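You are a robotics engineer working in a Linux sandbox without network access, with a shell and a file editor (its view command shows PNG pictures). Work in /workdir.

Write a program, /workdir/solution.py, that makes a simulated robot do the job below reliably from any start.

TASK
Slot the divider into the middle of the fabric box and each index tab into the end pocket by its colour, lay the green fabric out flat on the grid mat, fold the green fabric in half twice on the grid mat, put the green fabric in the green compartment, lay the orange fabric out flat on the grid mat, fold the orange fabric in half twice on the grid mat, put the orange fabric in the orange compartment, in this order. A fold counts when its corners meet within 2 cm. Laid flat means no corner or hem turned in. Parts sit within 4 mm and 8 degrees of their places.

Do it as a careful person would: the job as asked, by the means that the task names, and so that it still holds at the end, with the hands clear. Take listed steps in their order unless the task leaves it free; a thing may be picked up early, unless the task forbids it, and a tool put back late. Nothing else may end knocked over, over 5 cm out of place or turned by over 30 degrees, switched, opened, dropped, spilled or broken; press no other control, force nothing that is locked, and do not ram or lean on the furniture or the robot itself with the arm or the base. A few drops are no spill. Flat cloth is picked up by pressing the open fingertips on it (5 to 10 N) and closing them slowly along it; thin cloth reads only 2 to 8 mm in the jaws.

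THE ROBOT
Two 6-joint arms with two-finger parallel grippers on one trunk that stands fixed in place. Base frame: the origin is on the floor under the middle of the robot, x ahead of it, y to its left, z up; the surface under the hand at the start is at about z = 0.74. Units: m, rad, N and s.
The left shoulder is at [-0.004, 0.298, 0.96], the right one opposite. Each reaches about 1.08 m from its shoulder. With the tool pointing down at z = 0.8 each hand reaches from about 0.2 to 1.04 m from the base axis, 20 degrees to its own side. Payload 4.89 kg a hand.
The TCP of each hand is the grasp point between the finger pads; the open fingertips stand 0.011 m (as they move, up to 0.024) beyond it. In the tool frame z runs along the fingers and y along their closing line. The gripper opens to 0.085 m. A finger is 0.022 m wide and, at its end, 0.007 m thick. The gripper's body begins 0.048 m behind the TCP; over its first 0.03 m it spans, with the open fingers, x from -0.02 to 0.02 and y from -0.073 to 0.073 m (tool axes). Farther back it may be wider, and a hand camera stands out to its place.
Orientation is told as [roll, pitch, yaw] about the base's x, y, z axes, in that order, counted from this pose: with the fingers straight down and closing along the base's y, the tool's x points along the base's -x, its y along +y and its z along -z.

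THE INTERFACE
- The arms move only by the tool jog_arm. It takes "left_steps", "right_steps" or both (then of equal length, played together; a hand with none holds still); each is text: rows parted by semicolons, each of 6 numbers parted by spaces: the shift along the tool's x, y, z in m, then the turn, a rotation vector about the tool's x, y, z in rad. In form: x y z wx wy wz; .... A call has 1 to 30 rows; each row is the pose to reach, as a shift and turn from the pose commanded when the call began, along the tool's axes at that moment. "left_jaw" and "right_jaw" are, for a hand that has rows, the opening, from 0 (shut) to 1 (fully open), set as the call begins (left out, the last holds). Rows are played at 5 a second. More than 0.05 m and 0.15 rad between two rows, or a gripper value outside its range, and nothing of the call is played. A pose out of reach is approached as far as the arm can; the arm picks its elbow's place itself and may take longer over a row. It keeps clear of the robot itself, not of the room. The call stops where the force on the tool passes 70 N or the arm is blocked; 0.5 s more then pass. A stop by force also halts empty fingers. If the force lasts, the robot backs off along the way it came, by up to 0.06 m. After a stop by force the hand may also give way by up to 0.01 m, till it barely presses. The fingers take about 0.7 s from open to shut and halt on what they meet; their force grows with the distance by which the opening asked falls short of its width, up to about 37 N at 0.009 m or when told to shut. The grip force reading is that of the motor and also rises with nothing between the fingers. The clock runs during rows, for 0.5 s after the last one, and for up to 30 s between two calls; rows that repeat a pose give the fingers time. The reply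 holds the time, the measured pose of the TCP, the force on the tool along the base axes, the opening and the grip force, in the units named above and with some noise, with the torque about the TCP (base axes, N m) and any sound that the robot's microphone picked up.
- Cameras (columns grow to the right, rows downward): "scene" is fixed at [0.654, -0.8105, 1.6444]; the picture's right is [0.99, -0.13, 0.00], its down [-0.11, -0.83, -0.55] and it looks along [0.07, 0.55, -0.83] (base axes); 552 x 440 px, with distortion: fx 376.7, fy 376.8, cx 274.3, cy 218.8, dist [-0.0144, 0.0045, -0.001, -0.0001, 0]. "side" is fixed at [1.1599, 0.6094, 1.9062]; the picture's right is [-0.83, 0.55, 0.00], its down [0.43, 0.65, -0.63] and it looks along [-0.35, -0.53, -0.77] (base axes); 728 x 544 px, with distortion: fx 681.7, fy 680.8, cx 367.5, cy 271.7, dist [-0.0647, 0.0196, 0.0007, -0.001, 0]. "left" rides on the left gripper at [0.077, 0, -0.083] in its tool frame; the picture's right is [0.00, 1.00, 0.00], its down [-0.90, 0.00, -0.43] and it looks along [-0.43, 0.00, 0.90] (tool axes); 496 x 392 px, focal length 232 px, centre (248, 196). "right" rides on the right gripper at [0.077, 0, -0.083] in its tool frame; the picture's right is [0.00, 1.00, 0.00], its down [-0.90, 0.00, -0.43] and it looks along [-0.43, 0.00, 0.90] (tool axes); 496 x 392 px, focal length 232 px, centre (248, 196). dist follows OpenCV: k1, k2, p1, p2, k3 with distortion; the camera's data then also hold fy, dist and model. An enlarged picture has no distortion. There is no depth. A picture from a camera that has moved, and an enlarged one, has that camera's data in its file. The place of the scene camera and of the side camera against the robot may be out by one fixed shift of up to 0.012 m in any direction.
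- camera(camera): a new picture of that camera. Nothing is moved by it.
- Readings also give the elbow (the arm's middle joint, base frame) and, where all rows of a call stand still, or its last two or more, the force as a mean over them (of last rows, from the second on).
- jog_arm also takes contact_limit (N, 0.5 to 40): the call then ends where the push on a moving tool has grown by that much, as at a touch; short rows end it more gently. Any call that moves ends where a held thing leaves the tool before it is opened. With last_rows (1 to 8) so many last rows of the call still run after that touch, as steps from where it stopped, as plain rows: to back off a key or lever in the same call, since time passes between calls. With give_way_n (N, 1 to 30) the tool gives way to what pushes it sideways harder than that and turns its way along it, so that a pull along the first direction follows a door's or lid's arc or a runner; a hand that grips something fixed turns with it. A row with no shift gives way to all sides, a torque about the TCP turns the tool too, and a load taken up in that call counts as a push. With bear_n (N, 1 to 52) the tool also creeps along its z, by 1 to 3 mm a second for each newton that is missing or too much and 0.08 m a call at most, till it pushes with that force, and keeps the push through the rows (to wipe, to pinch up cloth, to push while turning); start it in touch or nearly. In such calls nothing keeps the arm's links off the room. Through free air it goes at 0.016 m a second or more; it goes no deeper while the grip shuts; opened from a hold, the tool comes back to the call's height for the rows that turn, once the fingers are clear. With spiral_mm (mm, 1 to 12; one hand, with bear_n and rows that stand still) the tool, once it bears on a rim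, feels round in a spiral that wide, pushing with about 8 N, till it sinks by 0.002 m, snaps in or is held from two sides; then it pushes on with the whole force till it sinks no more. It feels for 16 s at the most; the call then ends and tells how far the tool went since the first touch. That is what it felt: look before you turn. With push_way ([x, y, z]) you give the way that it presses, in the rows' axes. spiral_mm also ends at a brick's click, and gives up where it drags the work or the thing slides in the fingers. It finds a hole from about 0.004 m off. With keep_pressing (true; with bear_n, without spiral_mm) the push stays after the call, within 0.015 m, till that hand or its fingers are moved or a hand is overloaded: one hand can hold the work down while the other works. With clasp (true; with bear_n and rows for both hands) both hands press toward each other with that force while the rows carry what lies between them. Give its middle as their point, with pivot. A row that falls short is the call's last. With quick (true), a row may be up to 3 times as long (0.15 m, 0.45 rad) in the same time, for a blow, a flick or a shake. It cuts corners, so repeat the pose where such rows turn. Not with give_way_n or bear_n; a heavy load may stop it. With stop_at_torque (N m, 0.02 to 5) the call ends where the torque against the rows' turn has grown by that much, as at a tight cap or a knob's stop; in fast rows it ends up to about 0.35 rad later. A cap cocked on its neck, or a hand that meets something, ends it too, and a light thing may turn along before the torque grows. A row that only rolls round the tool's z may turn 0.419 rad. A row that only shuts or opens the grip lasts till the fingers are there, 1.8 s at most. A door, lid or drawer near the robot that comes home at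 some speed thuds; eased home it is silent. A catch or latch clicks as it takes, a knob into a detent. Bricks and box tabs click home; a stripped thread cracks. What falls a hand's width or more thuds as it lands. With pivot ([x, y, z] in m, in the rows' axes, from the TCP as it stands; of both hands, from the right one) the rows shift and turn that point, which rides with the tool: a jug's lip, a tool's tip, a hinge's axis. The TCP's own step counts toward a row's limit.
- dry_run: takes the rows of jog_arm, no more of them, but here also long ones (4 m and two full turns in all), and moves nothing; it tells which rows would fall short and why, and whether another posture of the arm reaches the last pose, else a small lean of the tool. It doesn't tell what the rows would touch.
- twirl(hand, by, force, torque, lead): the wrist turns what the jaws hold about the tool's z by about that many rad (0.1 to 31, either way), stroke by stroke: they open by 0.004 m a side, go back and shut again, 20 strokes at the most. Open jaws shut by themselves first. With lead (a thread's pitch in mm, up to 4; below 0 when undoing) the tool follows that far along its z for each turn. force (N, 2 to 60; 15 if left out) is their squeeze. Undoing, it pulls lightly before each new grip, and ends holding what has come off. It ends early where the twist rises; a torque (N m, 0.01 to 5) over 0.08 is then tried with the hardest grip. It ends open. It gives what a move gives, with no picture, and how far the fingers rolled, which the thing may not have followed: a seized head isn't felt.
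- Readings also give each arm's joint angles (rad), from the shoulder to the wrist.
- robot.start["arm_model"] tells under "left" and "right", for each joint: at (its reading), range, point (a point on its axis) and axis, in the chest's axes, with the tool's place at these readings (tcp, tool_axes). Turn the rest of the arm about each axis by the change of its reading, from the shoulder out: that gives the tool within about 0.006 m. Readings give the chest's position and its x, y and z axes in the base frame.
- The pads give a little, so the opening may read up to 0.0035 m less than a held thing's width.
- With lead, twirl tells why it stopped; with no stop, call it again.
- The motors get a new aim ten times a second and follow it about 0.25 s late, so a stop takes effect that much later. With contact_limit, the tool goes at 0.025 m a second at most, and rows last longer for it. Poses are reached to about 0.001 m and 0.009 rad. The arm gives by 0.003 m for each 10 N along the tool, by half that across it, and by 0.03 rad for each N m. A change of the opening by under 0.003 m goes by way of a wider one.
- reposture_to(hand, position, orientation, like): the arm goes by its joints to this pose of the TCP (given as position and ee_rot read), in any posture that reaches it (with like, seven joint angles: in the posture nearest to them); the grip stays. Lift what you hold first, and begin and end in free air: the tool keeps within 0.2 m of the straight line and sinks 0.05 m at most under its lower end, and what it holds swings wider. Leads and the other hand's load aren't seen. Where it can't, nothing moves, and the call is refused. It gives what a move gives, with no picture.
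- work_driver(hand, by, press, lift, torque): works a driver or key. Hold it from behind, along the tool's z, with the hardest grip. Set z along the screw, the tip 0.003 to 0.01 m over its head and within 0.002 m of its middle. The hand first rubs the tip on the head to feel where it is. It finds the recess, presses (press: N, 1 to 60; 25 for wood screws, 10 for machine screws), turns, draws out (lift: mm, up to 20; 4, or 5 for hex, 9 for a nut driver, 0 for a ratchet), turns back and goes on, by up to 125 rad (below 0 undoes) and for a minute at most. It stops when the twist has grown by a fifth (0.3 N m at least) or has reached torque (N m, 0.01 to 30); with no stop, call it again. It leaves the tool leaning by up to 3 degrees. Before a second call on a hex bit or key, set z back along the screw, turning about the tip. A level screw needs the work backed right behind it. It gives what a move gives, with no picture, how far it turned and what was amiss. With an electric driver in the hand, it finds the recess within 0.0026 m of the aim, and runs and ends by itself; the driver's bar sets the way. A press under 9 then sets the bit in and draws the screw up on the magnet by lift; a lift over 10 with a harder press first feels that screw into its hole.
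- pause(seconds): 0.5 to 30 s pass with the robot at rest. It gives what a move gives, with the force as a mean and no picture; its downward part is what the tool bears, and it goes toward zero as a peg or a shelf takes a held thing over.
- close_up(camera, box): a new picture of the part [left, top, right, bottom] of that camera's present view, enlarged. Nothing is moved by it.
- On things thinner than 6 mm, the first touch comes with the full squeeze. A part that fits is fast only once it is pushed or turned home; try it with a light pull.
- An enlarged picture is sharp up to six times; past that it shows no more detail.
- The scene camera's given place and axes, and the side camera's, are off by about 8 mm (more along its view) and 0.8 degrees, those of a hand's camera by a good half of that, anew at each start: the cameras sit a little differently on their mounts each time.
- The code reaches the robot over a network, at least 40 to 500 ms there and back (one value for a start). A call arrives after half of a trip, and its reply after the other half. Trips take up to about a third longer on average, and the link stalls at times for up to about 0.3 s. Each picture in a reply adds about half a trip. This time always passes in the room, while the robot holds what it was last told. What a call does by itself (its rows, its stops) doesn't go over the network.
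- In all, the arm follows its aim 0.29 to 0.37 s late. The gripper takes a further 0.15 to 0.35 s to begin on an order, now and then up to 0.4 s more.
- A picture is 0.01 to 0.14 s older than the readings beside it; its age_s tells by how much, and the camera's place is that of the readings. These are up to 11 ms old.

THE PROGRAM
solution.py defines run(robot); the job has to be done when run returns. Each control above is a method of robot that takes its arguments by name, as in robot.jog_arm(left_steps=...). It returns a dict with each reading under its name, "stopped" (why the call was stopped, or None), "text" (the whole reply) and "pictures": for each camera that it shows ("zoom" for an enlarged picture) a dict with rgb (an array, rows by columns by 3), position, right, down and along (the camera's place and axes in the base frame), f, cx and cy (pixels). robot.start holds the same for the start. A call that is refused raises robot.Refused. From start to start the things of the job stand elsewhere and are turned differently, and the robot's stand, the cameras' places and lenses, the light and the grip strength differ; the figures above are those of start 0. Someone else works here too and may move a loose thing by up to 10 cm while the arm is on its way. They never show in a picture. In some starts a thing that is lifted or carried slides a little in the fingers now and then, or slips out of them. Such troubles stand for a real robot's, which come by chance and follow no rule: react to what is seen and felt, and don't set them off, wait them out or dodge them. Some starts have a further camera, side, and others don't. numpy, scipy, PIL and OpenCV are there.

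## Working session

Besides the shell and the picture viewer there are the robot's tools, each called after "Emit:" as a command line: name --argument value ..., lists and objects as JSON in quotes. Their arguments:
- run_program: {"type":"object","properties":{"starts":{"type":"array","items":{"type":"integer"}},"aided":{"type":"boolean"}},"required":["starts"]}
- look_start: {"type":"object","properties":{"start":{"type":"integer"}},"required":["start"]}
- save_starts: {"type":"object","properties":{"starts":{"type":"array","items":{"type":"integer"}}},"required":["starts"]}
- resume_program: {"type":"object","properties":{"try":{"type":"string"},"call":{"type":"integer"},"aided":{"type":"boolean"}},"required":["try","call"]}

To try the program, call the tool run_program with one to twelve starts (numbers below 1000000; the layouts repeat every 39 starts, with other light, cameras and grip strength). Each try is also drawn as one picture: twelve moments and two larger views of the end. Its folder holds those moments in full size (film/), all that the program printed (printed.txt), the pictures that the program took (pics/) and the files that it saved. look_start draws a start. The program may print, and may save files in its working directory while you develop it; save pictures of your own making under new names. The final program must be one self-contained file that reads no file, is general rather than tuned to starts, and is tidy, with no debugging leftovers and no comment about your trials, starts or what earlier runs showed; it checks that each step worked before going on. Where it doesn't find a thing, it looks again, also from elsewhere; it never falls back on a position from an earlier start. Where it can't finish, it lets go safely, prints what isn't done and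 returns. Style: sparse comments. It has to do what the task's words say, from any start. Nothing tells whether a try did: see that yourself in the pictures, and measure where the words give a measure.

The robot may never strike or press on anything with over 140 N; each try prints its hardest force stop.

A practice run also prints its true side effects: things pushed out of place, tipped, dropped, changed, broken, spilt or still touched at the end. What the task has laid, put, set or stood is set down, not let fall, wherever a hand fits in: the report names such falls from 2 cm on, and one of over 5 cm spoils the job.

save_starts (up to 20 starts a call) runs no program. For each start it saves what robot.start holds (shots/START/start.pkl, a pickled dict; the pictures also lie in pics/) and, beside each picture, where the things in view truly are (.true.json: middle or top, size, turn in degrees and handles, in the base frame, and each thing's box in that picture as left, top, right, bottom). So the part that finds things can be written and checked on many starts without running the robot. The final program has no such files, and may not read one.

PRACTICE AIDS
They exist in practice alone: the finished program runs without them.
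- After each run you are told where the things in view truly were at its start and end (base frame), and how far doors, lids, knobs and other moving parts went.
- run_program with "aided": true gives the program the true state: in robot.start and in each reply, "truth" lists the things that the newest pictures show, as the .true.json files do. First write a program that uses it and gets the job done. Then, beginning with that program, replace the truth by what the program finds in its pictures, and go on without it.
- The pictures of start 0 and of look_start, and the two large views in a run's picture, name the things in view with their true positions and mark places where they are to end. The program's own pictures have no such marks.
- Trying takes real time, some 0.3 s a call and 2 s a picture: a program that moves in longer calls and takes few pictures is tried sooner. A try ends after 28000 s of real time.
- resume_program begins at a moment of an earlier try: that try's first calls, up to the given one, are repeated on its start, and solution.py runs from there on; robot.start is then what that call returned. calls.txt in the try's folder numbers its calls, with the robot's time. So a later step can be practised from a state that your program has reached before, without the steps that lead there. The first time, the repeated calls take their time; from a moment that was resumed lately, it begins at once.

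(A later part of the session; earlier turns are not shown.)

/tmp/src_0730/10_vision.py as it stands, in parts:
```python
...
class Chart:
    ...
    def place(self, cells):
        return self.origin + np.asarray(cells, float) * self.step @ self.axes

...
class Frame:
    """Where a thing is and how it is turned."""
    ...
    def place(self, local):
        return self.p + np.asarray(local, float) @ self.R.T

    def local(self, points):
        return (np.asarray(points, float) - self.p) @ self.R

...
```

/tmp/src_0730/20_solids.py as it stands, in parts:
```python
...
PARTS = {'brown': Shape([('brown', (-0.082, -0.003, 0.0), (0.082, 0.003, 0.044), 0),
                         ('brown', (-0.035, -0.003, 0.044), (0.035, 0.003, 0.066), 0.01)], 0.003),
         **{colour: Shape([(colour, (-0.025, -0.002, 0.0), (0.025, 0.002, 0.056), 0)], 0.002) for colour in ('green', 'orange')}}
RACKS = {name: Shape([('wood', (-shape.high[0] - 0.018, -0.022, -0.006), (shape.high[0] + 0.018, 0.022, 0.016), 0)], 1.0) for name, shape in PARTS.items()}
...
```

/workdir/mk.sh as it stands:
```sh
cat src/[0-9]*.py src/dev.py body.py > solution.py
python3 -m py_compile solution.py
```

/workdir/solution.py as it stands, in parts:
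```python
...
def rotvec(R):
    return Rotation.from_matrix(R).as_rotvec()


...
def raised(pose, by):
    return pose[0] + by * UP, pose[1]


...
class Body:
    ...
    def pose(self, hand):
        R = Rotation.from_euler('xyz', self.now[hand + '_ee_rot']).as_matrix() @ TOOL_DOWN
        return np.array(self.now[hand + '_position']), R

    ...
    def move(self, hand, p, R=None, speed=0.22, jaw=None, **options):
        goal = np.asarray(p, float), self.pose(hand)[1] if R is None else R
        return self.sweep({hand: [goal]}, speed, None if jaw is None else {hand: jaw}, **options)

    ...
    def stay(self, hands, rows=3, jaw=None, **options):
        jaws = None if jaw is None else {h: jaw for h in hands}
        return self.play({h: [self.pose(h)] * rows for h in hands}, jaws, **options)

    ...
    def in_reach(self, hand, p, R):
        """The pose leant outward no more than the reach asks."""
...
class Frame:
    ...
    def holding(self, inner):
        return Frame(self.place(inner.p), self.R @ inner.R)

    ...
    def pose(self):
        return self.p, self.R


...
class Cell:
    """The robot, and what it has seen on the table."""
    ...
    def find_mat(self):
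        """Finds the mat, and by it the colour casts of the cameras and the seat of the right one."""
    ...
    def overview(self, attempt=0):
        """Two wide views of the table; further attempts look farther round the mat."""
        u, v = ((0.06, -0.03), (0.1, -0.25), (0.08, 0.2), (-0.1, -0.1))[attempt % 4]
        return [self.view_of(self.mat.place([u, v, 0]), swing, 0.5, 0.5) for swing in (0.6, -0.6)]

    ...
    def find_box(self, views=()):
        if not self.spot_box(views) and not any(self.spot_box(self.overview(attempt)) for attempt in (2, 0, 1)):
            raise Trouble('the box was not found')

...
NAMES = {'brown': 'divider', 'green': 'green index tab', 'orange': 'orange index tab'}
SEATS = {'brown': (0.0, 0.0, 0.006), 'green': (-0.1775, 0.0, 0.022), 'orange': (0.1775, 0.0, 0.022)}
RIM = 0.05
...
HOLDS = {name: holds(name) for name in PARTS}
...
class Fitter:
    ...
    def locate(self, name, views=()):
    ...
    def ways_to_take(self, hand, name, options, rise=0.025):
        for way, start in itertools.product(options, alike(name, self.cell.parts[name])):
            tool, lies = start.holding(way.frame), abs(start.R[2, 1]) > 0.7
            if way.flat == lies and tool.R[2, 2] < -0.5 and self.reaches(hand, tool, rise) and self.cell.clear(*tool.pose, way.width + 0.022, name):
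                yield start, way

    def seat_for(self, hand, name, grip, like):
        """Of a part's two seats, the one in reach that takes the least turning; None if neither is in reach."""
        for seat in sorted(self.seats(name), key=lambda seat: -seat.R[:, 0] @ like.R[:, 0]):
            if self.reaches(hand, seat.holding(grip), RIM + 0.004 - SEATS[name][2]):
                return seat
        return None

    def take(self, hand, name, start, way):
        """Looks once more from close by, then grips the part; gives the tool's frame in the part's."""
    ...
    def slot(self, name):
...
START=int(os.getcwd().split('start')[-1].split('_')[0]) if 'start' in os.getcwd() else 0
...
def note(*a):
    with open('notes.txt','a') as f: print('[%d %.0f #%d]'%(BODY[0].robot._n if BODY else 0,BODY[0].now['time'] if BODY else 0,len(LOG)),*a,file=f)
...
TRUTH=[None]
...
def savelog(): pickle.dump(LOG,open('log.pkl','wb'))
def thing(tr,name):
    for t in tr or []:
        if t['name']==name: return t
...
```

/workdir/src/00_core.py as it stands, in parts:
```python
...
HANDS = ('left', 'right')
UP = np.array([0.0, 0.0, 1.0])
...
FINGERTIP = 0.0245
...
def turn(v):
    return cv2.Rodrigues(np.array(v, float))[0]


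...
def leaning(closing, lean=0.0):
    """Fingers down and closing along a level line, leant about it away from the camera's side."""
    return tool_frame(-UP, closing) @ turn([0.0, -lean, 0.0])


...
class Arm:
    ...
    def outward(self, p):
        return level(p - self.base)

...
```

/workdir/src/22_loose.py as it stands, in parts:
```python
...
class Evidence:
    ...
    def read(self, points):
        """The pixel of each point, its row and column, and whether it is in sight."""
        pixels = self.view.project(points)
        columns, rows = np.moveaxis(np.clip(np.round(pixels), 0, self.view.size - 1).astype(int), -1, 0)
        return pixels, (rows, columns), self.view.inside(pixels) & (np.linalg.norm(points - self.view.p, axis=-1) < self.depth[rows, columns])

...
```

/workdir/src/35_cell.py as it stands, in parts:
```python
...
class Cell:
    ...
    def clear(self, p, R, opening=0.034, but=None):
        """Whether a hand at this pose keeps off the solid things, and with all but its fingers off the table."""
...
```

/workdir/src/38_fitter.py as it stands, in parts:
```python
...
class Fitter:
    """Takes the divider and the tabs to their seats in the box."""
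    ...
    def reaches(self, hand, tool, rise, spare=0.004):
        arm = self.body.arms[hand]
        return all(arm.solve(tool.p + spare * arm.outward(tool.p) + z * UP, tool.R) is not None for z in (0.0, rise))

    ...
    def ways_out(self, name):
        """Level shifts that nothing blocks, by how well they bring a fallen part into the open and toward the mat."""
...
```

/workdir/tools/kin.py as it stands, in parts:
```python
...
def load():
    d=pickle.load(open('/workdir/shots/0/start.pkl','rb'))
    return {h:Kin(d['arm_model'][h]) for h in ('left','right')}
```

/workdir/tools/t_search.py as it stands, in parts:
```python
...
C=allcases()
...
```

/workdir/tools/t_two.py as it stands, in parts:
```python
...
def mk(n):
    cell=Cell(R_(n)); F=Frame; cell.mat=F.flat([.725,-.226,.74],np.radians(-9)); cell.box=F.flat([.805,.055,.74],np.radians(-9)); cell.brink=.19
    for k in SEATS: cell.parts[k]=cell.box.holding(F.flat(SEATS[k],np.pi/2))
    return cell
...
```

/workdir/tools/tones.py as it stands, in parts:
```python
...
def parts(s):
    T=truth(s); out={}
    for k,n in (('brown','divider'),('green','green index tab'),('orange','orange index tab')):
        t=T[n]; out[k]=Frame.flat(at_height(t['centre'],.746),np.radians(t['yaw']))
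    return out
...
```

```bash
cd /workdir/tools; cat > t_why.py <<'E'
from t_plan import *
import collections
for i in map(int,sys.argv[1:]):
    s,name,views,scene,near,t=C[i]
    cell=t_two.mk(int(s)); cell.box=scene[0][1]; cell.parts={k:f for sh,f in scene for k in PARTS if PARTS[k] is sh}; cell.racks={k:f for sh,f in scene for k in RACKS if RACKS[k] is sh}
    f=Fitter(cell); F=Frame(*pickle.load(open('/tmp/plan%d.pkl'%i,'rb'))[0]); cell.parts[name]=F
    W=f.ways_out(name); print(len(W),[(1000*w@cell.box.R).round()[:2].tolist() for w in W[:60:5]], {k:(1000*cell.box.local(v.p)).round() for k,v in cell.racks.items()})
    point=F.place(PARTS[name].middle)
    for hand in HANDS:
        out=cell.body.arms[hand].outward(point)
        for lean in np.arange(0,.8,.12):
            r=[]
            for yaw in (0,1.6,-1.6,3):
                R = turn(lean * np.cross(out, UP)) @ leaning(turn(yaw * UP) @ np.cross(UP, out)); p = point + (0.003 + 0.011 * abs(R[2, 0])) * UP - FINGERTIP * R[:, 2]
                r.append('R'*f.reaches(hand,Frame(p,R),.02)+'C'*bool(cell.clear(p,R,0.,name)))
            print(hand,round(lean,2),r)
E
python3 t_why.py 25 28
```

```text
273 [[-11.0, -99.0], [15.0, -99.0], [9.0, -59.0], [7.0, -49.0], [-7.0, -60.0], [-47.0, -121.0], [-36.0, -93.0], [-51.0, -130.0], [4.0, -30.0], [-29.0, -74.0], [48.0, -36.0], [64.0, -47.0]] {'brown': array([ 210., -243.,    5.]), 'green': array([ 163., -290.,    6.]), 'orange': array([ 167., -191.,    6.])}
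left 0.0 ['C', 'C', 'C', 'C']
left 0.12 ['C', 'C', 'C', 'C']
left 0.24 ['C', 'C', 'C', 'C']
left 0.36 ['C', '', '', 'C']
left 0.48 ['C', '', '', 'C']
left 0.6 ['C', '', '', '']
left 0.72 ['', '', '', '']
right 0.0 ['C', 'C', 'C', 'C']
right 0.12 ['C', 'C', 'C', 'C']
right 0.24 ['C', 'C', 'C', 'C']
right 0.36 ['C', 'C', 'C', 'C']
right 0.48 ['', '', '', 'C']
right 0.6 ['', '', '', '']
right 0.72 ['', '', '', '']
174 [[27.0, 12.0], [37.0, 16.0], [30.0, -3.0], [39.0, 31.0], [59.0, 9.0], [13.0, -16.0], [69.0, 11.0], [8.0, -18.0], [11.0, 28.0], [2.0, 20.0], [-16.0, -13.0], [82.0, 36.0]] {'brown': array([ 225., -260.,    4.]), 'green': array([ 161., -287.,    6.]), 'orange': array([ 203., -196.,    6.])}
left 0.0 ['C', 'C', 'C', 'C']
left 0.12 ['C', 'C', 'C', 'C']
left 0.24 ['C', '', '', 'C']
left 0.36 ['C', '', '', 'C']
left 0.48 ['C', '', '', 'C']
left 0.6 ['C', '', '', '']
left 0.72 ['', '', '', '']
right 0.0 ['C', 'C', 'C', 'C']
right 0.12 ['C', 'C', 'C', 'C']
right 0.24 ['C', 'C', 'C', 'C']
right 0.36 ['C', 'C', 'C', 'C']
right 0.48 ['R', 'RC', 'RC', 'C']
right 0.6 ['R', 'RC', 'RC', '']
right 0.72 ['R', 'RC', 'RC', '']
```

```bash
cd /workdir; cat > body_drop27.py <<'E'

RNG=np.random.default_rng(START)
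def drop(f,name):
    b=f.body; f.locate(name)
    start,way=next((s,w) for s,w in f.ways_to_take('right',name,HOLDS[name]) if f.seat_for('right',name,w.frame,s))
    grip=f.take('right',name,start,way); f.racked.discard(name); p,R=b.pose('right'); s=RNG.uniform()
    b.move('right',p+0.022*UP,R,0.06)
    if s<0.35: b.move('right',*b.in_reach('right',p+RNG.uniform(0.03,0.08)*UP,R))
    else:
        b.move('right',*b.in_reach('right',p+0.08*UP,R)); p,R=b.pose('right')
        seat=f.seat_for('right',name,grip,start); q,Q=raised(seat.holding(grip).pose,RIM-SEATS[name][2]+0.045)
        t=min(RNG.uniform(0.7,1.15),1); b.move('right',*b.in_reach('right',p+t*(q-p),R@turn(t*rotvec(R.T@Q))))
        if t==1: b.move('right',*b.in_reach('right',q-0.027*UP,Q))
    b.stay(['right'],5,way.width+0.006); f.held=None
    p,R=b.pose('right'); b.move('right',*b.in_reach('right',p+0.05*UP,R))
    f.cell.parts[name]=Frame(p,np.eye(3)); RNG.normal(0,0.01,3)
    views=f.cell.overview(); t=thing(TRUTH[0],NAMES[name]); note('DROPPED',name,t and ((1000*f.cell.box.local(t['centre'])).round(),t['tilt']))
    f.cell.find_box(views); f.locate(name,views)

def run(robot):
    try:
        cell = Cell(robot)
        cell.find_mat()
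        f = Fitter(cell)
        cell.find_box()
        for name in ('brown', 'green', 'orange'):
            note('=== slot', name)
            try:
                try: drop(f,name)
                except StopIteration: pass
                f.slot(name); note('SEATED',name)
            except Trouble as t: note('FAILED',name,t)
            except Exception: note('FAILED',traceback.format_exc())
        cell.overview(); note('DONE')
    except Exception:
        note(traceback.format_exc())
    savelog()
E
cp body_drop27.py body.py; sh mk.sh; python3 -c "import ast;ast.parse(open('solution.py').read())"
```

```text
(no output)
```

Emit:
run_program --starts '[0,1,2,3,4,5,6,7,9,10,11,14]' --aided true

```text
start 0: the program ran to its end; ended at 554 s after 239 calls; force stops 0; side effects: none; picture: runs/027_start0/film.png
truly, at the start (base frame, m): divider middle [0.939, -0.334, 0.779], turned -118.0 degrees; green index tab middle [0.877, -0.357, 0.774], turned -118.0 degrees; orange index tab middle [0.924, -0.269, 0.774], turned -118.0 degrees; green fabric middle [0.62, -0.487, 0.755]; grid mat top [0.725, -0.226, 0.74], turned -99.0 degrees; green compartment top [0.719, 0.069, 0.746], turned -99.0 degrees; orange fabric middle [0.807, -0.548, 0.756]; orange compartment top [0.891, 0.042, 0.746], turned -99.0 degrees; fabric box middle [0.805, 0.055, 0.765], turned -99.0 degrees
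truly, at the end (base frame, m): divider middle [0.803, 0.057, 0.779], turned -99.0 degrees; green index tab middle [0.629, 0.085, 0.79], turned -99.0 degrees; orange index tab middle [0.977, 0.028, 0.79], turned -100.0 degrees; green fabric middle [0.62, -0.487, 0.755]; grid mat top [0.725, -0.226, 0.74], turned -99.0 degrees; green compartment top [0.717, 0.07, 0.746], turned -99.0 degrees; orange fabric middle [0.807, -0.548, 0.756]; orange compartment top [0.889, 0.043, 0.746], turned -99.0 degrees; hat bobble middle [0.576, 0.332, 0.749], turned -99.0 degrees; doll bodice middle [0.655, 0.319, 0.758], turned -119.0 degrees; doll hat middle [0.743, 0.3, 0.748], turned -99.0 degrees; fabric box middle [0.803, 0.056, 0.765], turned -99.0 degrees; doll shoe middle [0.596, 0.419, 0.747], turned -129.0 degrees; striped doll stocking middle [0.677, 0.397, 0.758], turned -99.0 degrees

start 1: the program ran to its end; ended at 309 s after 177 calls; force stops 0; side effects: none; picture: runs/027_start1/film.png
truly, at the start (base frame, m): divider middle [0.97, -0.267, 0.779], turned -123.0 degrees; green index tab middle [0.906, -0.285, 0.774], turned -123.0 degrees; orange index tab middle [0.96, -0.201, 0.774], turned -123.0 degrees; green fabric middle [0.62, -0.487, 0.755]; grid mat top [0.725, -0.226, 0.74], turned -99.0 degrees; green compartment top [0.719, 0.069, 0.746], turned -99.0 degrees; orange fabric middle [0.807, -0.548, 0.756]; orange compartment top [0.891, 0.042, 0.746], turned -99.0 degrees; fabric box middle [0.805, 0.055, 0.765], turned -99.0 degrees; doll bodice middle [0.655, 0.319, 0.758], turned -119.0 degrees; hat bobble middle [0.576, 0.332, 0.749], turned -99.0 degrees; doll hat middle [0.743, 0.3, 0.748], turned -99.0 degrees
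truly, at the end (base frame, m): divider middle [0.803, 0.054, 0.779], turned -99.0 degrees; green index tab middle [0.629, 0.085, 0.797], turned -99.0 degrees; orange index tab middle [0.978, 0.028, 0.79], turned -100.0 degrees; green fabric middle [0.62, -0.487, 0.755]; grid mat top [0.725, -0.226, 0.74], turned -99.0 degrees; green compartment top [0.718, 0.068, 0.746], turned -99.0 degrees; orange fabric middle [0.807, -0.548, 0.756]; orange compartment top [0.889, 0.041, 0.746], turned -99.0 degrees; hat bobble middle [0.576, 0.332, 0.749], turned -99.0 degrees; doll bodice middle [0.655, 0.319, 0.758], turned -119.0 degrees; fabric box middle [0.803, 0.055, 0.765], turned -99.0 degrees; doll hat middle [0.743, 0.3, 0.748], turned -99.0 degrees; doll shoe middle [0.596, 0.419, 0.747], turned -129.0 degrees; striped doll stocking middle [0.677, 0.397, 0.758], turned -99.0 degrees

start 2: the program ran to its end; ended at 665 s after 267 calls; force stops 0; side effects: none; picture: runs/027_start2/film.png
truly, at the start (base frame, m): divider middle [1.008, -0.23, 0.779], turned -125.0 degrees; green index tab middle [0.943, -0.245, 0.774], turned -125.0 degrees; orange index tab middle [1.001, -0.164, 0.774], turned -125.0 degrees; green fabric middle [0.621, -0.487, 0.755]; grid mat top [0.725, -0.226, 0.74], turned -99.0 degrees; green compartment top [0.719, 0.069, 0.746], turned -99.0 degrees; orange fabric middle [0.807, -0.548, 0.756]; orange compartment top [0.891, 0.042, 0.746], turned -99.0 degrees; fabric box middle [0.805, 0.055, 0.765], turned -99.0 degrees; yellow doll t-shirt middle [0.694, -0.855, 0.761]; doll bodice middle [0.655, 0.319, 0.758], turned -119.0 degrees
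truly, at the end (base frame, m): divider middle [0.802, 0.054, 0.779], turned -100.0 degrees; green index tab middle [0.627, 0.083, 0.79], turned 80.0 degrees; orange index tab middle [1.015, -0.034, 0.742], turned -107.0 degrees; green fabric middle [0.621, -0.487, 0.755]; grid mat top [0.725, -0.226, 0.74], turned -99.0 degrees; green compartment top [0.716, 0.069, 0.746], turned -100.0 degrees; orange fabric middle [0.807, -0.548, 0.756]; orange compartment top [0.888, 0.039, 0.746], turned -100.0 degrees; hat bobble middle [0.576, 0.332, 0.749], turned -99.0 degrees; doll bodice middle [0.655, 0.319, 0.758], turned -119.0 degrees; fabric box middle [0.802, 0.054, 0.765], turned -100.0 degrees; doll hat middle [0.743, 0.3, 0.748], turned -99.0 degrees; doll shoe middle [0.596, 0.419, 0.747], turned -129.0 degrees; striped doll stocking middle [0.677, 0.397, 0.758], turned -99.0 degrees

start 3: the program ran to its end; ended at 720 s after 300 calls; force stops 0; side effects: none; picture: runs/027_start3/film.png
truly, at the start (base frame, m): divider middle [1.013, -0.217, 0.779], turned -123.0 degrees; green index tab middle [0.949, -0.235, 0.774], turned -123.0 degrees; orange index tab middle [1.003, -0.151, 0.774], turned -123.0 degrees; green fabric middle [0.621, -0.487, 0.755]; grid mat top [0.725, -0.226, 0.74], turned -99.0 degrees; green compartment top [0.719, 0.069, 0.746], turned -99.0 degrees; orange fabric middle [0.807, -0.548, 0.756]; orange compartment top [0.891, 0.042, 0.746], turned -99.0 degrees; fabric box middle [0.805, 0.055, 0.765], turned -99.0 degrees; doll bodice middle [0.655, 0.319, 0.758], turned -119.0 degrees; doll hat middle [0.743, 0.3, 0.748], turned -99.0 degrees; hat bobble middle [0.576, 0.332, 0.749], turned -99.0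 degrees; striped doll stocking middle [0.677, 0.397, 0.758], turned -99.0 degrees; doll flounce middle [0.761, 0.383, 0.747], turned -99.0 degrees; doll shoe middle [0.596, 0.419, 0.747], turned -129.0 degrees
truly, at the end (base frame, m): divider middle [0.804, 0.056, 0.779], turned 81.0 degrees; green index tab middle [0.63, 0.084, 0.79], turned -98.0 degrees; orange index tab middle [1.031, 0.089, 0.742], turned 79.0 degrees; green fabric middle [0.621, -0.487, 0.755]; grid mat top [0.725, -0.226, 0.74], turned -99.0 degrees; green compartment top [0.718, 0.069, 0.746], turned -99.0 degrees; orange fabric middle [0.807, -0.548, 0.756]; orange compartment top [0.89, 0.042, 0.746], turned -99.0 degrees; hat bobble middle [0.576, 0.332, 0.749], turned -99.0 degrees; doll bodice middle [0.655, 0.319, 0.758], turned -119.0 degrees; fabric box middle [0.804, 0.056, 0.765], turned -99.0 degrees; doll hat middle [0.743, 0.3, 0.748], turned -99.0 degrees; doll shoe middle [0.596, 0.419, 0.747], turned -129.0 degrees; striped doll stocking middle [0.677, 0.397, 0.758], turned -99.0 degrees

start 4: the program ran to its end; ended at 1666 s after 577 calls; force stops 0; side effects: none; picture: runs/027_start4/film.png
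truly, at the start (base frame, m): divider middle [0.938, -0.302, 0.779], turned -98.0 degrees; green index tab middle [0.887, -0.345, 0.774], turned -98.0 degrees; orange index tab middle [0.901, -0.246, 0.774], turned -98.0 degrees; green fabric middle [0.621, -0.487, 0.755]; grid mat top [0.725, -0.226, 0.74], turned -99.0 degrees; green compartment top [0.719, 0.069, 0.746], turned -99.0 degrees; orange fabric middle [0.807, -0.548, 0.756]; orange compartment top [0.891, 0.042, 0.746], turned -99.0 degrees; fabric box middle [0.805, 0.055, 0.765], turned -99.0 degrees; doll bodice middle [0.655, 0.319, 0.758], turned -119.0 degrees; hat bobble middle [0.576, 0.332, 0.749], turned -99.0 degrees; doll hat middle [0.743, 0.3, 0.748], turned -99.0 degrees
truly, at the end (base frame, m): divider middle [0.806, 0.057, 0.779], turned -98.0 degrees; green index tab middle [0.631, 0.083, 0.79], turned 82.0 degrees; orange index tab middle [1.024, -0.004, 0.742], turned -89.0 degrees; green fabric middle [0.621, -0.487, 0.755]; grid mat top [0.725, -0.226, 0.74], turned -99.0 degrees; green compartment top [0.72, 0.07, 0.746], turned -98.0 degrees; orange fabric middle [0.807, -0.548, 0.756]; orange compartment top [0.892, 0.045, 0.746], turned -98.0 degrees; hat bobble middle [0.576, 0.332, 0.749], turned -99.0 degrees; doll bodice middle [0.655, 0.319, 0.758], turned -119.0 degrees; doll hat middle [0.743, 0.3, 0.748], turned -99.0 degrees; fabric box middle [0.806, 0.057, 0.765], turned -98.0 degrees; doll shoe middle [0.596, 0.419, 0.747], turned -129.0 degrees; striped doll stocking middle [0.677, 0.397, 0.758], turned -99.0 degrees

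start 5: the program ran to its end; ended at 1100 s after 465 calls; force stops 0; side effects: none; picture: runs/027_start5/film.png
truly, at the start (base frame, m): divider middle [0.961, -0.268, 0.779], turned -131.0 degrees; green index tab middle [0.895, -0.277, 0.774], turned -131.0 degrees; orange index tab middle [0.961, -0.201, 0.774], turned -131.0 degrees; green fabric middle [0.621, -0.487, 0.755]; grid mat top [0.725, -0.226, 0.74], turned -99.0 degrees; green compartment top [0.719, 0.069, 0.746], turned -99.0 degrees; orange fabric middle [0.807, -0.548, 0.756]; orange compartment top [0.891, 0.042, 0.746], turned -99.0 degrees; fabric box middle [0.805, 0.055, 0.765], turned -99.0 degrees
truly, at the end (base frame, m): divider middle [0.811, 0.055, 0.779], turned -99.0 degrees; green index tab middle [0.636, 0.082, 0.79], turned -100.0 degrees; orange index tab middle [0.985, 0.026, 0.79], turned 81.0 degrees; green fabric middle [0.621, -0.487, 0.755]; grid mat top [0.725, -0.226, 0.74], turned -99.0 degrees; green compartment top [0.725, 0.068, 0.746], turned -99.0 degrees; orange fabric middle [0.807, -0.546, 0.755]; orange compartment top [0.897, 0.04, 0.746], turned -99.0 degrees; hat bobble middle [0.576, 0.332, 0.749], turned -99.0 degrees; doll bodice middle [0.655, 0.319, 0.758], turned -119.0 degrees; doll hat middle [0.743, 0.3, 0.748], turned -99.0 degrees; fabric box middle [0.811, 0.054, 0.765], turned -99.0 degrees; doll shoe middle [0.596, 0.419, 0.747], turned -129.0 degrees; striped doll stocking middle [0.677, 0.397, 0.758], turned -99.0 degrees

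start 6: the program ran to its end; ended at 323 s after 172 calls; force stops 0; side effects: none; picture: runs/027_start6/film.png
truly, at the start (base frame, m): divider middle [0.964, -0.304, 0.779], turned -101.0 degrees; green index tab middle [0.912, -0.344, 0.774], turned -101.0 degrees; orange index tab middle [0.93, -0.246, 0.774], turned -101.0 degrees; green fabric middle [0.621, -0.487, 0.755]; grid mat top [0.725, -0.226, 0.74], turned -99.0 degrees; green compartment top [0.719, 0.069, 0.746], turned -99.0 degrees; orange fabric middle [0.807, -0.548, 0.756]; orange compartment top [0.891, 0.042, 0.746], turned -99.0 degrees; fabric box middle [0.805, 0.055, 0.765], turned -99.0 degrees
truly, at the end (base frame, m): divider middle [0.804, 0.055, 0.779], turned -99.0 degrees; green index tab middle [0.63, 0.083, 0.79], turned 81.0 degrees; orange index tab middle [0.979, 0.027, 0.79], turned -99.0 degrees; green fabric middle [0.621, -0.487, 0.755]; grid mat top [0.725, -0.226, 0.74], turned -99.0 degrees; green compartment top [0.719, 0.069, 0.746], turned -99.0 degrees; orange fabric middle [0.807, -0.548, 0.756]; orange compartment top [0.891, 0.042, 0.746], turned -99.0 degrees; hat bobble middle [0.576, 0.332, 0.749], turned -99.0 degrees; doll bodice middle [0.655, 0.319, 0.758], turned -119.0 degrees; fabric box middle [0.805, 0.055, 0.765], turned -99.0 degrees; doll hat middle [0.743, 0.3, 0.748], turned -99.0 degrees; doll shoe middle [0.596, 0.419, 0.747], turned -129.0 degrees; striped doll stocking middle [0.677, 0.397, 0.758], turned -99.0 degrees

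start 7: the program ran to its end; ended at 417 s after 204 calls; force stops 0; side effects: none; picture: runs/027_start7/film.png
truly, at the start (base frame, m): divider middle [0.964, -0.301, 0.779], turned -93.0 degrees; green index tab middle [0.918, -0.349, 0.774], turned -93.0 degrees; orange index tab middle [0.922, -0.249, 0.774], turned -93.0 degrees; green fabric middle [0.621, -0.487, 0.755]; grid mat top [0.725, -0.226, 0.74], turned -99.0 degrees; green compartment top [0.719, 0.069, 0.746], turned -99.0 degrees; orange fabric middle [0.807, -0.548, 0.756]; orange compartment top [0.891, 0.042, 0.746], turned -99.0 degrees; fabric box middle [0.805, 0.055, 0.765], turned -99.0 degrees; doll bodice middle [0.655, 0.319, 0.758], turned -119.0 degrees; hat bobble middle [0.576, 0.332, 0.749], turned -99.0 degrees
truly, at the end (base frame, m): divider middle [0.805, 0.055, 0.779], turned -99.0 degrees; green index tab middle [0.63, 0.083, 0.79], turned -99.0 degrees; orange index tab middle [0.98, 0.027, 0.79], turned 81.0 degrees; green fabric middle [0.621, -0.487, 0.755]; grid mat top [0.725, -0.226, 0.74], turned -99.0 degrees; green compartment top [0.719, 0.069, 0.746], turned -99.0 degrees; orange fabric middle [0.807, -0.548, 0.756]; orange compartment top [0.891, 0.042, 0.746], turned -99.0 degrees; hat bobble middle [0.576, 0.332, 0.749], turned -99.0 degrees; doll bodice middle [0.655, 0.319, 0.758], turned -119.0 degrees; doll hat middle [0.743, 0.3, 0.748], turned -99.0 degrees; fabric box middle [0.805, 0.055, 0.765], turned -99.0 degrees; doll shoe middle [0.596, 0.419, 0.747], turned -129.0 degrees; striped doll stocking middle [0.677, 0.397, 0.758], turned -99.0 degrees

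start 9: the program ran to its end; ended at 2114 s after 874 calls; force stops 1, the hardest at 73 N; side effects: green tab on the floor; picture: runs/027_start9/film.png
truly, at the start (base frame, m): divider middle [0.961, -0.227, 0.779], turned -111.0 degrees; green index tab middle [0.902, -0.258, 0.774], turned -111.0 degrees; orange index tab middle [0.938, -0.165, 0.774], turned -111.0 degrees; green fabric middle [0.621, -0.487, 0.755]; grid mat top [0.725, -0.226, 0.74], turned -99.0 degrees; green compartment top [0.719, 0.069, 0.746], turned -99.0 degrees; orange fabric middle [0.807, -0.548, 0.756]; orange compartment top [0.891, 0.042, 0.746], turned -99.0 degrees; fabric box middle [0.805, 0.055, 0.765], turned -99.0 degrees; doll bodice middle [0.655, 0.319, 0.758], turned -119.0 degrees; doll hat middle [0.743, 0.3, 0.748], turned -99.0 degrees; hat bobble middle [0.576, 0.332, 0.749], turned -99.0 degrees; striped doll stocking middle [0.677, 0.397, 0.758], turned -99.0 degrees; doll flounce middle [0.761, 0.383, 0.747], turned -99.0 degrees; doll shoe middle [0.596, 0.419, 0.747], turned -129.0 degrees
truly, at the end (base frame, m): divider middle [0.817, 0.119, 0.779], turned 81.0 degrees; green index tab middle [0.487, -0.009, 0.002], turned 179.0 degrees; orange index tab middle [0.938, -0.165, 0.774], turned -111.0 degrees; green fabric middle [0.619, -0.488, 0.754]; grid mat top [0.725, -0.226, 0.74], turned -99.0 degrees; green compartment top [0.731, 0.133, 0.746], turned -99.0 degrees; orange fabric middle [0.807, -0.548, 0.756]; orange compartment top [0.903, 0.105, 0.746], turned -99.0 degrees; hat bobble middle [0.576, 0.332, 0.749], turned -99.0 degrees; doll bodice middle [0.655, 0.319, 0.758], turned -119.0 degrees; doll hat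 middle [0.745, 0.297, 0.748], turned -96.0 degrees; fabric box middle [0.817, 0.119, 0.765], turned -99.0 degrees; doll shoe middle [0.596, 0.419, 0.747], turned -129.0 degrees; striped doll stocking middle [0.677, 0.397, 0.758], turned -99.0 degrees

start 10: the program ran to its end; ended at 676 s after 305 calls; force stops 0; side effects: none; picture: runs/027_start10/film.png
truly, at the start (base frame, m): divider middle [0.974, -0.216, 0.779], turned -102.0 degrees; green index tab middle [0.921, -0.256, 0.774], turned -102.0 degrees; orange index tab middle [0.941, -0.158, 0.774], turned -102.0 degrees; green fabric middle [0.62, -0.487, 0.755]; grid mat top [0.725, -0.226, 0.74], turned -99.0 degrees; green compartment top [0.719, 0.069, 0.746], turned -99.0 degrees; orange fabric middle [0.807, -0.548, 0.756]; orange compartment top [0.891, 0.042, 0.746], turned -99.0 degrees; doll head middle [0.611, 0.523, 0.756], turned -69.0 degrees; doll shoe middle [0.596, 0.419, 0.747], turned -129.0 degrees; hat bobble middle [0.576, 0.332, 0.749], turned -99.0 degrees; doll shoe middle [0.629, 0.628, 0.747], turned -74.0 degrees; striped doll stocking middle [0.677, 0.397, 0.758], turned -99.0 degrees; doll bodice middle [0.655, 0.319, 0.758], turned -119.0 degrees; doll plinth middle [0.735, 0.504, 0.783], turned -99.0 degrees; striped doll stocking middle [0.713, 0.624, 0.758], turned -99.0 degrees
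truly, at the end (base frame, m): divider middle [0.805, 0.055, 0.779], turned -99.0 degrees; green index tab middle [0.63, 0.083, 0.79], turned 81.0 degrees; orange index tab middle [1.052, -0.043, 0.742], turned -144.0 degrees; green fabric middle [0.62, -0.487, 0.755]; grid mat top [0.725, -0.226, 0.74], turned -99.0 degrees; green compartment top [0.719, 0.069, 0.746], turned -99.0 degrees; orange fabric middle [0.807, -0.548, 0.756]; orange compartment top [0.891, 0.042, 0.746], turned -99.0 degrees; hat bobble middle [0.576, 0.332, 0.749], turned -99.0 degrees; doll bodice middle [0.655, 0.319, 0.758], turned -119.0 degrees; doll hat middle [0.743, 0.3, 0.748], turned -99.0 degrees; fabric box middle [0.805, 0.055, 0.765], turned -99.0 degrees; doll shoe middle [0.596, 0.419, 0.747], turned -129.0 degrees; striped doll stocking middle [0.677, 0.397, 0.758], turned -99.0 degrees

start 11: the program ran to its end; ended at 1016 s after 449 calls; force stops 0; side effects: none; picture: runs/027_start11/film.png
truly, at the start (base frame, m): divider middle [0.984, -0.234, 0.779], turned -124.0 degrees; green index tab middle [0.92, -0.252, 0.774], turned -124.0 degrees; orange index tab middle [0.976, -0.168, 0.774], turned -124.0 degrees; green fabric middle [0.62, -0.487, 0.755]; grid mat top [0.725, -0.226, 0.74], turned -99.0 degrees; green compartment top [0.719, 0.069, 0.746], turned -99.0 degrees; orange fabric middle [0.807, -0.548, 0.756]; orange compartment top [0.891, 0.042, 0.746], turned -99.0 degrees; fabric box middle [0.805, 0.055, 0.765], turned -99.0 degrees; doll bodice middle [0.655, 0.319, 0.758], turned -119.0 degrees; hat bobble middle [0.576, 0.332, 0.749], turned -99.0 degrees; doll hat middle [0.743, 0.3, 0.748], turned -99.0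 degrees
truly, at the end (base frame, m): divider middle [0.806, 0.055, 0.779], turned -99.0 degrees; green index tab middle [0.631, 0.083, 0.79], turned -99.0 degrees; orange index tab middle [0.982, 0.028, 0.797], turned -94.0 degrees; green fabric middle [0.62, -0.487, 0.755]; grid mat top [0.725, -0.226, 0.74], turned -99.0 degrees; green compartment top [0.72, 0.069, 0.746], turned -99.0 degrees; orange fabric middle [0.807, -0.548, 0.756]; orange compartment top [0.892, 0.042, 0.746], turned -99.0 degrees; hat bobble middle [0.576, 0.332, 0.749], turned -99.0 degrees; doll bodice middle [0.655, 0.319, 0.758], turned -119.0 degrees; doll hat middle [0.743, 0.3, 0.748], turned -99.0 degrees; fabric box middle [0.806, 0.055, 0.765], turned -99.0 degrees; doll shoe middle [0.596, 0.419, 0.747], turned -129.0 degrees; striped doll stocking middle [0.677, 0.397, 0.758], turned -99.0 degrees

start 14: the program ran to its end; ended at 703 s after 284 calls; force stops 0; side effects: none; picture: runs/027_start14/film.png
truly, at the start (base frame, m): divider middle [0.988, -0.241, 0.779], turned -114.0 degrees; green index tab middle [0.927, -0.268, 0.774], turned -114.0 degrees; orange index tab middle [0.968, -0.177, 0.774], turned -114.0 degrees; green fabric middle [0.621, -0.487, 0.755]; grid mat top [0.725, -0.226, 0.74], turned -99.0 degrees; green compartment top [0.719, 0.069, 0.746], turned -99.0 degrees; orange fabric middle [0.807, -0.548, 0.756]; orange compartment top [0.891, 0.042, 0.746], turned -99.0 degrees; fabric box middle [0.805, 0.055, 0.765], turned -99.0 degrees; doll bodice middle [0.655, 0.319, 0.758], turned -119.0 degrees; hat bobble middle [0.576, 0.332, 0.749], turned -99.0 degrees; doll hat middle [0.743, 0.3, 0.748], turned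 -99.0 degrees
truly, at the end (base frame, m): divider middle [0.805, 0.055, 0.779], turned -99.0 degrees; green index tab middle [0.63, 0.083, 0.79], turned 81.0 degrees; orange index tab middle [1.023, 0.021, 0.742], turned -17.0 degrees; green fabric middle [0.621, -0.487, 0.755]; grid mat top [0.725, -0.226, 0.74], turned -99.0 degrees; green compartment top [0.719, 0.069, 0.746], turned -99.0 degrees; orange fabric middle [0.807, -0.548, 0.756]; orange compartment top [0.891, 0.042, 0.746], turned -99.0 degrees; hat bobble middle [0.576, 0.332, 0.749], turned -99.0 degrees; doll bodice middle [0.655, 0.319, 0.758], turned -119.0 degrees; doll hat middle [0.743, 0.3, 0.748], turned -99.0 degrees; fabric box middle [0.805, 0.055, 0.765], turned -99.0 degrees; doll shoe middle [0.596, 0.419, 0.747], turned -129.0 degrees; striped doll stocking middle [0.677, 0.397, 0.758], turned -99.0 degrees
```

```bash
cd /workdir; for s in 0 1 2 3 6 7 10 14; do echo "== $s"; grep -E "DROPPED|located|fetch|drag|TROUBLE|FAILED|SEATED|Error" runs/027_start$s/notes.txt | cut -c1-150 | head -30; done
```

```text
== 0
[43 88 #14] DROPPED brown (array([ 37., -41.,  68.]), 23)
[49 100 #17] located brown [ 38. -41.  66.] [0.39 0.06 0.92] 1.20 ('err', array([ 1., -1., -0.]), 23)
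[71 153 #22] SEATED brown
[92 200 #27] DROPPED green (array([-145.,  -47.,   31.]), 90)
[98 211 #30] located green [-143.  -49.   31.] [-1.   -0.03  0.02] 0.93 ('err', array([ 2., -0., -1.]), 90)
[98 211 #30] drag right [-144.  -49.   56.] [35. 49.  0.] 0.0 0.0
[109 245 #33] located green [-119.  -36.    7.] [ 0. -1. -0.] 1.11 ('err', array([ 2.,  0., -2.]), 90)
[109 245 #33] drag right [-120.  -32.    7.] [29. 41.  0.] 0.0 0.0
[120 279 #36] located green [-106.  -20.    7.] [-0.01  1.   -0.  ] 1.21 ('err', array([ 2., -0., -1.]), 90)
[120 279 #36] fetch right 0.056 True [-12.  -3.   0.]
[143 333 #40] located green [ -43. -241.   -1.] [ 0. -1. -0.] 2.24 ('err', array([ 2.,  0., -1.]), 90)
[143 333 #40] fetch left 0.05 True [0. 5. 0.]
[164 386 #43] located green [ -44. -238.   -0.] [-0.  1. -0.] 2.24 ('err', array([ 2.,  0., -1.]), 90)
[187 444 #48] SEATED green
[208 485 #53] DROPPED orange (array([171., -88.,  78.]), 0)
[214 497 #56] located orange [172. -89.  76.] [-0. -0.  1.] 1.99 ('err', array([ 2., -0., -1.]), 0)
[236 544 #61] SEATED orange
== 1
[44 73 #14] DROPPED brown (array([ 2., -2., 61.]), 16)
[50 82 #17] located brown [ 1. -2. 60.] [-0.28  0.01  0.96] 1.17 ('err', array([-1., -0., -1.]), 16)
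[73 130 #22] SEATED brown
[95 170 #27] DROPPED green (array([-169.,    0.,   79.]), 0)
[101 178 #30] located green [-166.    4.   75.] [-0.97  0.16 -0.16] 1.10 ('err', array([ 3.,  4., -4.]), 0)
[124 222 #35] SEATED green
[145 255 #40] DROPPED orange (array([180., -13.,  74.]), 0)
[151 262 #43] located orange [182. -15.  72.] [-0.01 -0.05 -1.  ] 1.77 ('err', array([-0.,  1., -1.]), 0)
[174 302 #48] SEATED orange
== 2
[42 72 #14] DROPPED brown (array([ 223., -239.,   47.]), 42)
[48 81 #17] located brown [ 221. -241.   44.] [ 0.   -0.66  0.75] 1.64 ('err', array([-0., -2., -1.]), 42)
[70 129 #22] SEATED brown
[91 167 #27] DROPPED green (array([-92., -17.,  35.]), 180)
[97 176 #30] located green [-95. -21.  33.] [ 0.   -0.02  1.  ] 1.05 ('err', array([-1., -3., -0.]), 180)
[119 221 #35] SEATED green
[140 255 #40] DROPPED orange (array([187., -43.,  26.]), 0)
[146 263 #43] located orange [187. -48.  25.] [-0.  0.  1.] 1.66 ('err', array([ 0., -2., -2.]), 0)
[146 263 #43] drag right [187. -50.  53.] [ -11. -109.   -0.] 0.48 0.0
[163 313 #49] located orange [217. -50.  -1.] [ 0.  1. -0.] 2.11 ('err', array([-0., -1., -2.]), 90)
[163 313 #49] TROUBLE the orange index tab cannot be gripped where it is
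[173 356 #54] located orange [220. -45.  -1.] [ 0.  1. -0.] 2.13 ('err', array([-0., -1., -2.]), 90)
[173 356 #54] TROUBLE the orange index tab cannot be gripped where it is
[183 388 #59] located orange [219. -45.   1.] [ 0. -1.  0.] 2.09 ('err', array([-1., -1., -2.]), 90)
[183 388 #59] TROUBLE the orange index tab cannot be gripped where it is
[193 419 #64] located orange [220. -45.   0.] [-0.  1.  0.] 2.12 ('err', array([-0., -1., -2.]), 90)
[193 419 #64] TROUBLE the orange index tab cannot be gripped where it is
[203 452 #69] located orange [221. -45.  -0.] [0. 1. 0.] 2.13 ('err', array([ 0., -1., -3.]), 90)
[203 452 #69] TROUBLE the orange index tab cannot be gripped where it is
[213 481 #74] located orange [220. -45.   1.] [0. 1. 0.] 2.11 ('err', array([-1., -1., -1.]), 90)
[213 481 #74] TROUBLE the orange index tab cannot be gripped where it is
[223 514 #79] located orange [220. -45.   1.] [0. 1. 0.] 2.14 ('err', array([-0., -1., -1.]), 90)
[223 514 #79] drag right [232. -66.   1.] [ 17. -36.  -0.] 0.48 0.0
[234 546 #82] located orange [222. -49.   1.] [-0. -1. -0.] 2.15 ('err', array([-1., -1., -1.]), 90)
[234 546 #82] TROUBLE the orange index tab cannot be gripped where it is
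[244 577 #87] located orange [223. -49.  -0.] [ 0.  1. -0.] 2.12 ('err', array([-0., -1., -2.]), 90)
[244 577 #87] TROUBLE the orange index tab cannot be gripped where it is
[254 608 #92] located orange [223. -49.  -1.] [-0. -1. -0.] 2.14 ('err', array([-0., -1., -3.]), 90)
[254 608 #92] TROUBLE the orange index tab cannot be gripped where it is
[264 638 #97] located orange [223. -49.   0.] [ 0. -1. -0.] 2.18 ('err', array([-0., -2., -2.]), 90)
== 3
[42 72 #14] DROPPED brown (array([ 278., -252.,   17.]), 112)
[48 79 #17] located brown [ 278. -251.   13.] [ 0.    0.93 -0.38] 1.81 ('err', array([ 1.,  1., -2.]), 112)
[48 79 #17] fetch right 0.044 True [-56.   3. -11.]
[71 135 #21] located brown [ -55. -195.    2.] [ 0.  1. -0.] 2.01 ('err', array([ 2.,  1., -2.]), 90)
[106 207 #27] SEATED brown
[127 241 #32] DROPPED green (array([-147.,  -19.,   40.]), 0)
[133 250 #35] located green [-146.  -16.   35.] [0. 0. 1.] 1.03 ('err', array([ 1.,  2., -1.]), 0)
[155 290 #40] SEATED green
[176 324 #45] DROPPED orange (array([184.,  71.,  27.]), 180)
[188 352 #51] located orange [185.  71.  26.] [0. 0. 1.] 1.50 ('err', array([ 3.,  1., -2.]), 180)
[188 352 #51] drag left [186.  73.  54.] [  45. -100.   -1.] 0.72 0.0
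[203 402 #56] located orange [218.  70.   1.] [-0. -1. -0.] 2.11 ('err', array([ 2.,  2., -2.]), 90)
[203 402 #56] TROUBLE the orange index tab cannot be gripped where it is
[213 431 #61] located orange [216.  69.   2.] [-0.  1.  0.] 2.06 ('err', array([ 0.,  1., -1.]), 90)
[213 431 #61] TROUBLE the orange index tab cannot be gripped where it is
[223 466 #66] located orange [217.  69.   1.] [ 0. -1.  0.] 2.04 ('err', array([ 2.,  2., -2.]), 90)
[223 466 #66] TROUBLE the orange index tab cannot be gripped where it is
[233 494 #71] located orange [218.  69.   1.] [-0. -1. -0.] 2.03 ('err', array([ 2.,  2., -2.]), 90)
[233 494 #71] TROUBLE the orange index tab cannot be gripped where it is
[243 524 #76] located orange [217.  69.   2.] [-0. -1. -0.] 2.07 ('err', array([ 1.,  2., -2.]), 90)
[243 524 #76] TROUBLE the orange index tab cannot be gripped where it is
[251 553 #80] located orange [217.  69.   1.] [ 0.  1. -0.] 2.04 ('err', array([ 1.,  2., -2.]), 90)
[251 553 #80] TROUBLE the orange index tab cannot be gripped where it is
[261 579 #85] located orange [217.  68.   3.] [0. 1. 0.] 2.06 ('err', array([ 1.,  1., -0.]), 90)
[261 579 #85] TROUBLE the orange index tab cannot be gripped where it is
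[269 610 #89] located orange [217.  68.   2.] [ 0.  1. -0.] 2.05 ('err', array([ 1.,  1., -1.]), 90)
[269 610 #89] TROUBLE the orange index tab cannot be gripped where it is
[277 637 #93] located orange [217.  68.   3.] [0. 1. 0.] 2.05 ('err', array([ 1.,  1., -1.]), 90)
[277 637 #93] TROUBLE the orange index tab cannot be gripped where it is
[287 664 #98] located orange [218.  69.   2.] [0. 1. 0.] 2.06 ('err', array([ 2.,  2., -2.]), 90)
== 6
[43 78 #14] DROPPED brown (array([ 30., -13.,  64.]), 18)
[49 87 #17] located brown [ 30. -13.  63.] [-0.31 -0.01  0.95] 1.37 ('err', array([-1.,  1., -2.]), 18)
[71 135 #22] SEATED brown
[91 170 #27] DROPPED green (array([ 202., -322.,   19.]), 90)
[97 179 #30] located green [ 201. -323.   18.] [-0. -1.  0.] 2.20 ('err', array([-1.,  1., -2.]), 90)
[121 230 #35] SEATED green
[141 261 #40] DROPPED orange (array([ 171., -284.,   40.]), 19)
[147 270 #43] located orange [ 170. -283.   38.] [ 0.3  -0.02  0.95] 1.91 ('err', array([-2.,  1., -2.]), 19)
[169 315 #48] SEATED orange
== 7
[44 83 #14] DROPPED brown (array([ 1., -2., 67.]), 11)
[50 93 #17] located brown [ 1. -4. 66.] [ 0.19 -0.    0.98] 1.24 ('err', array([-1., -1., -1.]), 11)
[72 142 #22] SEATED brown
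[93 178 #27] DROPPED green (array([ -76., -187.,   24.]), 90)
[99 188 #30] located green [ -77. -190.   24.] [ 1.    0.01 -0.  ] 1.72 ('err', array([-0., -1., -1.]), 90)
[111 222 #31] TROUBLE the green index tab is not in the fingers
[129 262 #39] located green [-131. -197.    0.] [-0. -1. -0.] 2.25 ('err', array([ 0., -1., -1.]), 90)
[152 310 #44] SEATED green
[172 344 #49] DROPPED orange (array([ 181., -245.,   23.]), 90)
[178 353 #52] located orange [ 180. -248.   21.] [ 0. -1. -0.] 2.12 ('err', array([-0., -1., -1.]), 90)
[201 409 #57] SEATED orange
== 10
[43 73 #14] DROPPED brown (array([ 43., -16.,  64.]), 18)
[49 82 #17] located brown [ 45. -15.  62.] [-0.31 -0.01  0.95] 1.42 ('err', array([ 2.,  1., -1.]), 18)
[71 127 #22] SEATED brown
[91 165 #27] DROPPED green (array([ 215., -207.,   23.]), 90)
[103 190 #33] located green [ 217. -207.   21.] [ 0. -1. -0.] 2.20 ('err', array([ 2.,  0., -1.]), 90)
[103 190 #33] fetch right 0.056 True [-2. -0.  0.]
[126 242 #37] located green [ -29. -266.    0.] [ 0. -1.  0.] 2.24 ('err', array([ 2.,  1., -2.]), 90)
[149 292 #42] SEATED green
[170 323 #47] DROPPED orange (array([226., -55.,   4.]), 90)
[176 332 #50] located orange [229. -55.   1.] [ 0. -1.  0.] 2.17 ('err', array([ 2.,  1., -2.]), 90)
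[176 332 #50] drag right [239. -65.   1.] [ 12. -27.  -0.] 0.6 0.0
[187 363 #53] located orange [239. -76.   1.] [0. 1. 0.] 2.26 ('err', array([ 2.,  1., -2.]), 90)
[187 363 #53] drag right [229. -93.   1.] [16. 13.  0.] 0.6 1.6
[198 398 #56] located orange [253. -65.   1.] [-0. -1.  0.] 2.26 ('err', array([ 2.,  1., -2.]), 90)
[198 398 #56] drag right [236. -75.   1.] [19. -7. -0.] 0.6 0.0
[209 426 #59] located orange [269. -68.   2.] [ 0. -1. -0.] 2.25 ('err', array([ 1.,  1., -1.]), 90)
[209 426 #59] drag right [265. -78.   2.] [-20.  -3.  -0.] 0.72 1.6
[220 456 #62] located orange [250. -72.   2.] [0. 1. 0.] 2.26 ('err', array([ 2.,  1., -1.]), 90)
[220 456 #62] drag right [240. -76.   2.] [12. 16.  0.] 0.72 0.0
[231 482 #65] located orange [260. -60.   2.] [ 0. -1. -0.] 2.26 ('err', array([ 2.,  1., -1.]), 90)
[231 482 #65] drag right [257. -56.   2.] [-12. -16.  -0.] 0.72 0.0
[242 511 #68] located orange [250. -74.   1.] [ 0. -1. -0.] 2.26 ('err', array([ 2.,  1., -2.]), 90)
[242 511 #68] drag right [240. -77.   1.] [12. 16.  0.] 0.72 0.0
[253 536 #71] located orange [261. -60.   1.] [0. 1. 0.] 2.26 ('err', array([ 3.,  1., -2.]), 90)
[253 536 #71] drag right [244. -71.   1.] [-16. -13.  -0.] 0.6 1.6
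[264 567 #74] located orange [245. -72.   2.] [ 0. -1. -0.] 2.27 ('err', array([ 1.,  1., -1.]), 90)
[264 567 #74] drag right [242. -68.   2.] [16. 13.  0.] 0.72 0.0
[275 593 #77] located orange [259. -61.   2.] [-0.  1. -0.] 2.25 ('err', array([ 1.,  0., -1.]), 90)
[275 593 #77] drag right [248. -79.   2.] [ 13. -16.  -0.] 0.6 0.0
[286 621 #80] located orange [264. -62.   1.] [-0. -1.  0.] 2.26 ('err', array([ 2.,  1., -2.]), 90)
== 14
[43 77 #14] DROPPED brown (array([31., -4., 62.]), 17)
[49 86 #17] located brown [30. -4. 61.] [-0.29 -0.01  0.96] 1.33 ('err', array([-1.,  1., -0.]), 17)
[71 132 #22] SEATED brown
[93 175 #27] DROPPED green (array([-122.,   -5.,    9.]), 90)
[99 184 #30] located green [-124.   -7.    9.] [ 0.    1.   -0.02] 1.15 ('err', array([-2.,  0., -0.]), 90)
[99 184 #30] fetch right 0.056 True [ 1. -3.  0.]
[122 232 #34] located green [ -36. -257.    1.] [ 0. -1.  0.] 2.26 ('err', array([-1.,  1., -1.]), 90)
[143 281 #39] SEATED green
[164 316 #44] DROPPED orange (array([194.,   3.,  25.]), 90)
[170 325 #47] located orange [192.   3.  24.] [-1.   -0.   -0.01] 1.48 ('err', array([-1.,  1., -1.]), 90)
[170 325 #47] drag right [192.   4.  49.] [ 37. -82.  -0.] 0.6 0.0
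[181 356 #50] located orange [220.   0.   1.] [ 0. -1. -0.] 2.11 ('err', array([-1.,  2., -2.]), 90)
[181 356 #50] TROUBLE the orange index tab cannot be gripped where it is
[191 389 #55] located orange [220.  -0.   1.] [-0.  1. -0.] 2.02 ('err', array([-1.,  1., -2.]), 90)
[191 389 #55] TROUBLE the orange index tab cannot be gripped where it is
[201 419 #60] located orange [219.   0.  -0.] [-0. -1.  0.] 2.07 ('err', array([-1.,  1., -2.]), 90)
[201 419 #60] TROUBLE the orange index tab cannot be gripped where it is
[211 450 #65] located orange [220.   0.  -0.] [-0. -1.  0.] 2.05 ('err', array([-1.,  1., -2.]), 90)
[211 450 #65] TROUBLE the orange index tab cannot be gripped where it is
[221 484 #70] located orange [219.  -1.   2.] [-0.  1. -0.] 2.09 ('err', array([-2.,  1., -1.]), 90)
[221 484 #70] TROUBLE the orange index tab cannot be gripped where it is
[231 514 #75] located orange [219.  -0.   1.] [-0.  1. -0.] 2.04 ('err', array([-2.,  1., -2.]), 90)
[231 514 #75] TROUBLE the orange index tab cannot be gripped where it is
[241 545 #80] located orange [219.  -0.   1.] [-0. -1.  0.] 2.10 ('err', array([-2.,  1., -1.]), 90)
[241 545 #80] TROUBLE the orange index tab cannot be gripped where it is
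[251 577 #85] located orange [220.   0.  -0.] [0. 1. 0.] 2.00 ('err', array([-1.,  2., -3.]), 90)
[251 577 #85] TROUBLE the orange index tab cannot be gripped where it is
[261 611 #90] located orange [220.  -1.   0.] [ 0. -1.  0.] 2.08 ('err', array([-1.,  1., -2.]), 90)
[261 611 #90] TROUBLE the orange index tab cannot be gripped where it is
[271 643 #95] located orange [219.  -1.   1.] [0. 1. 0.] 2.08 ('err', array([-2.,  1., -2.]), 90)
```

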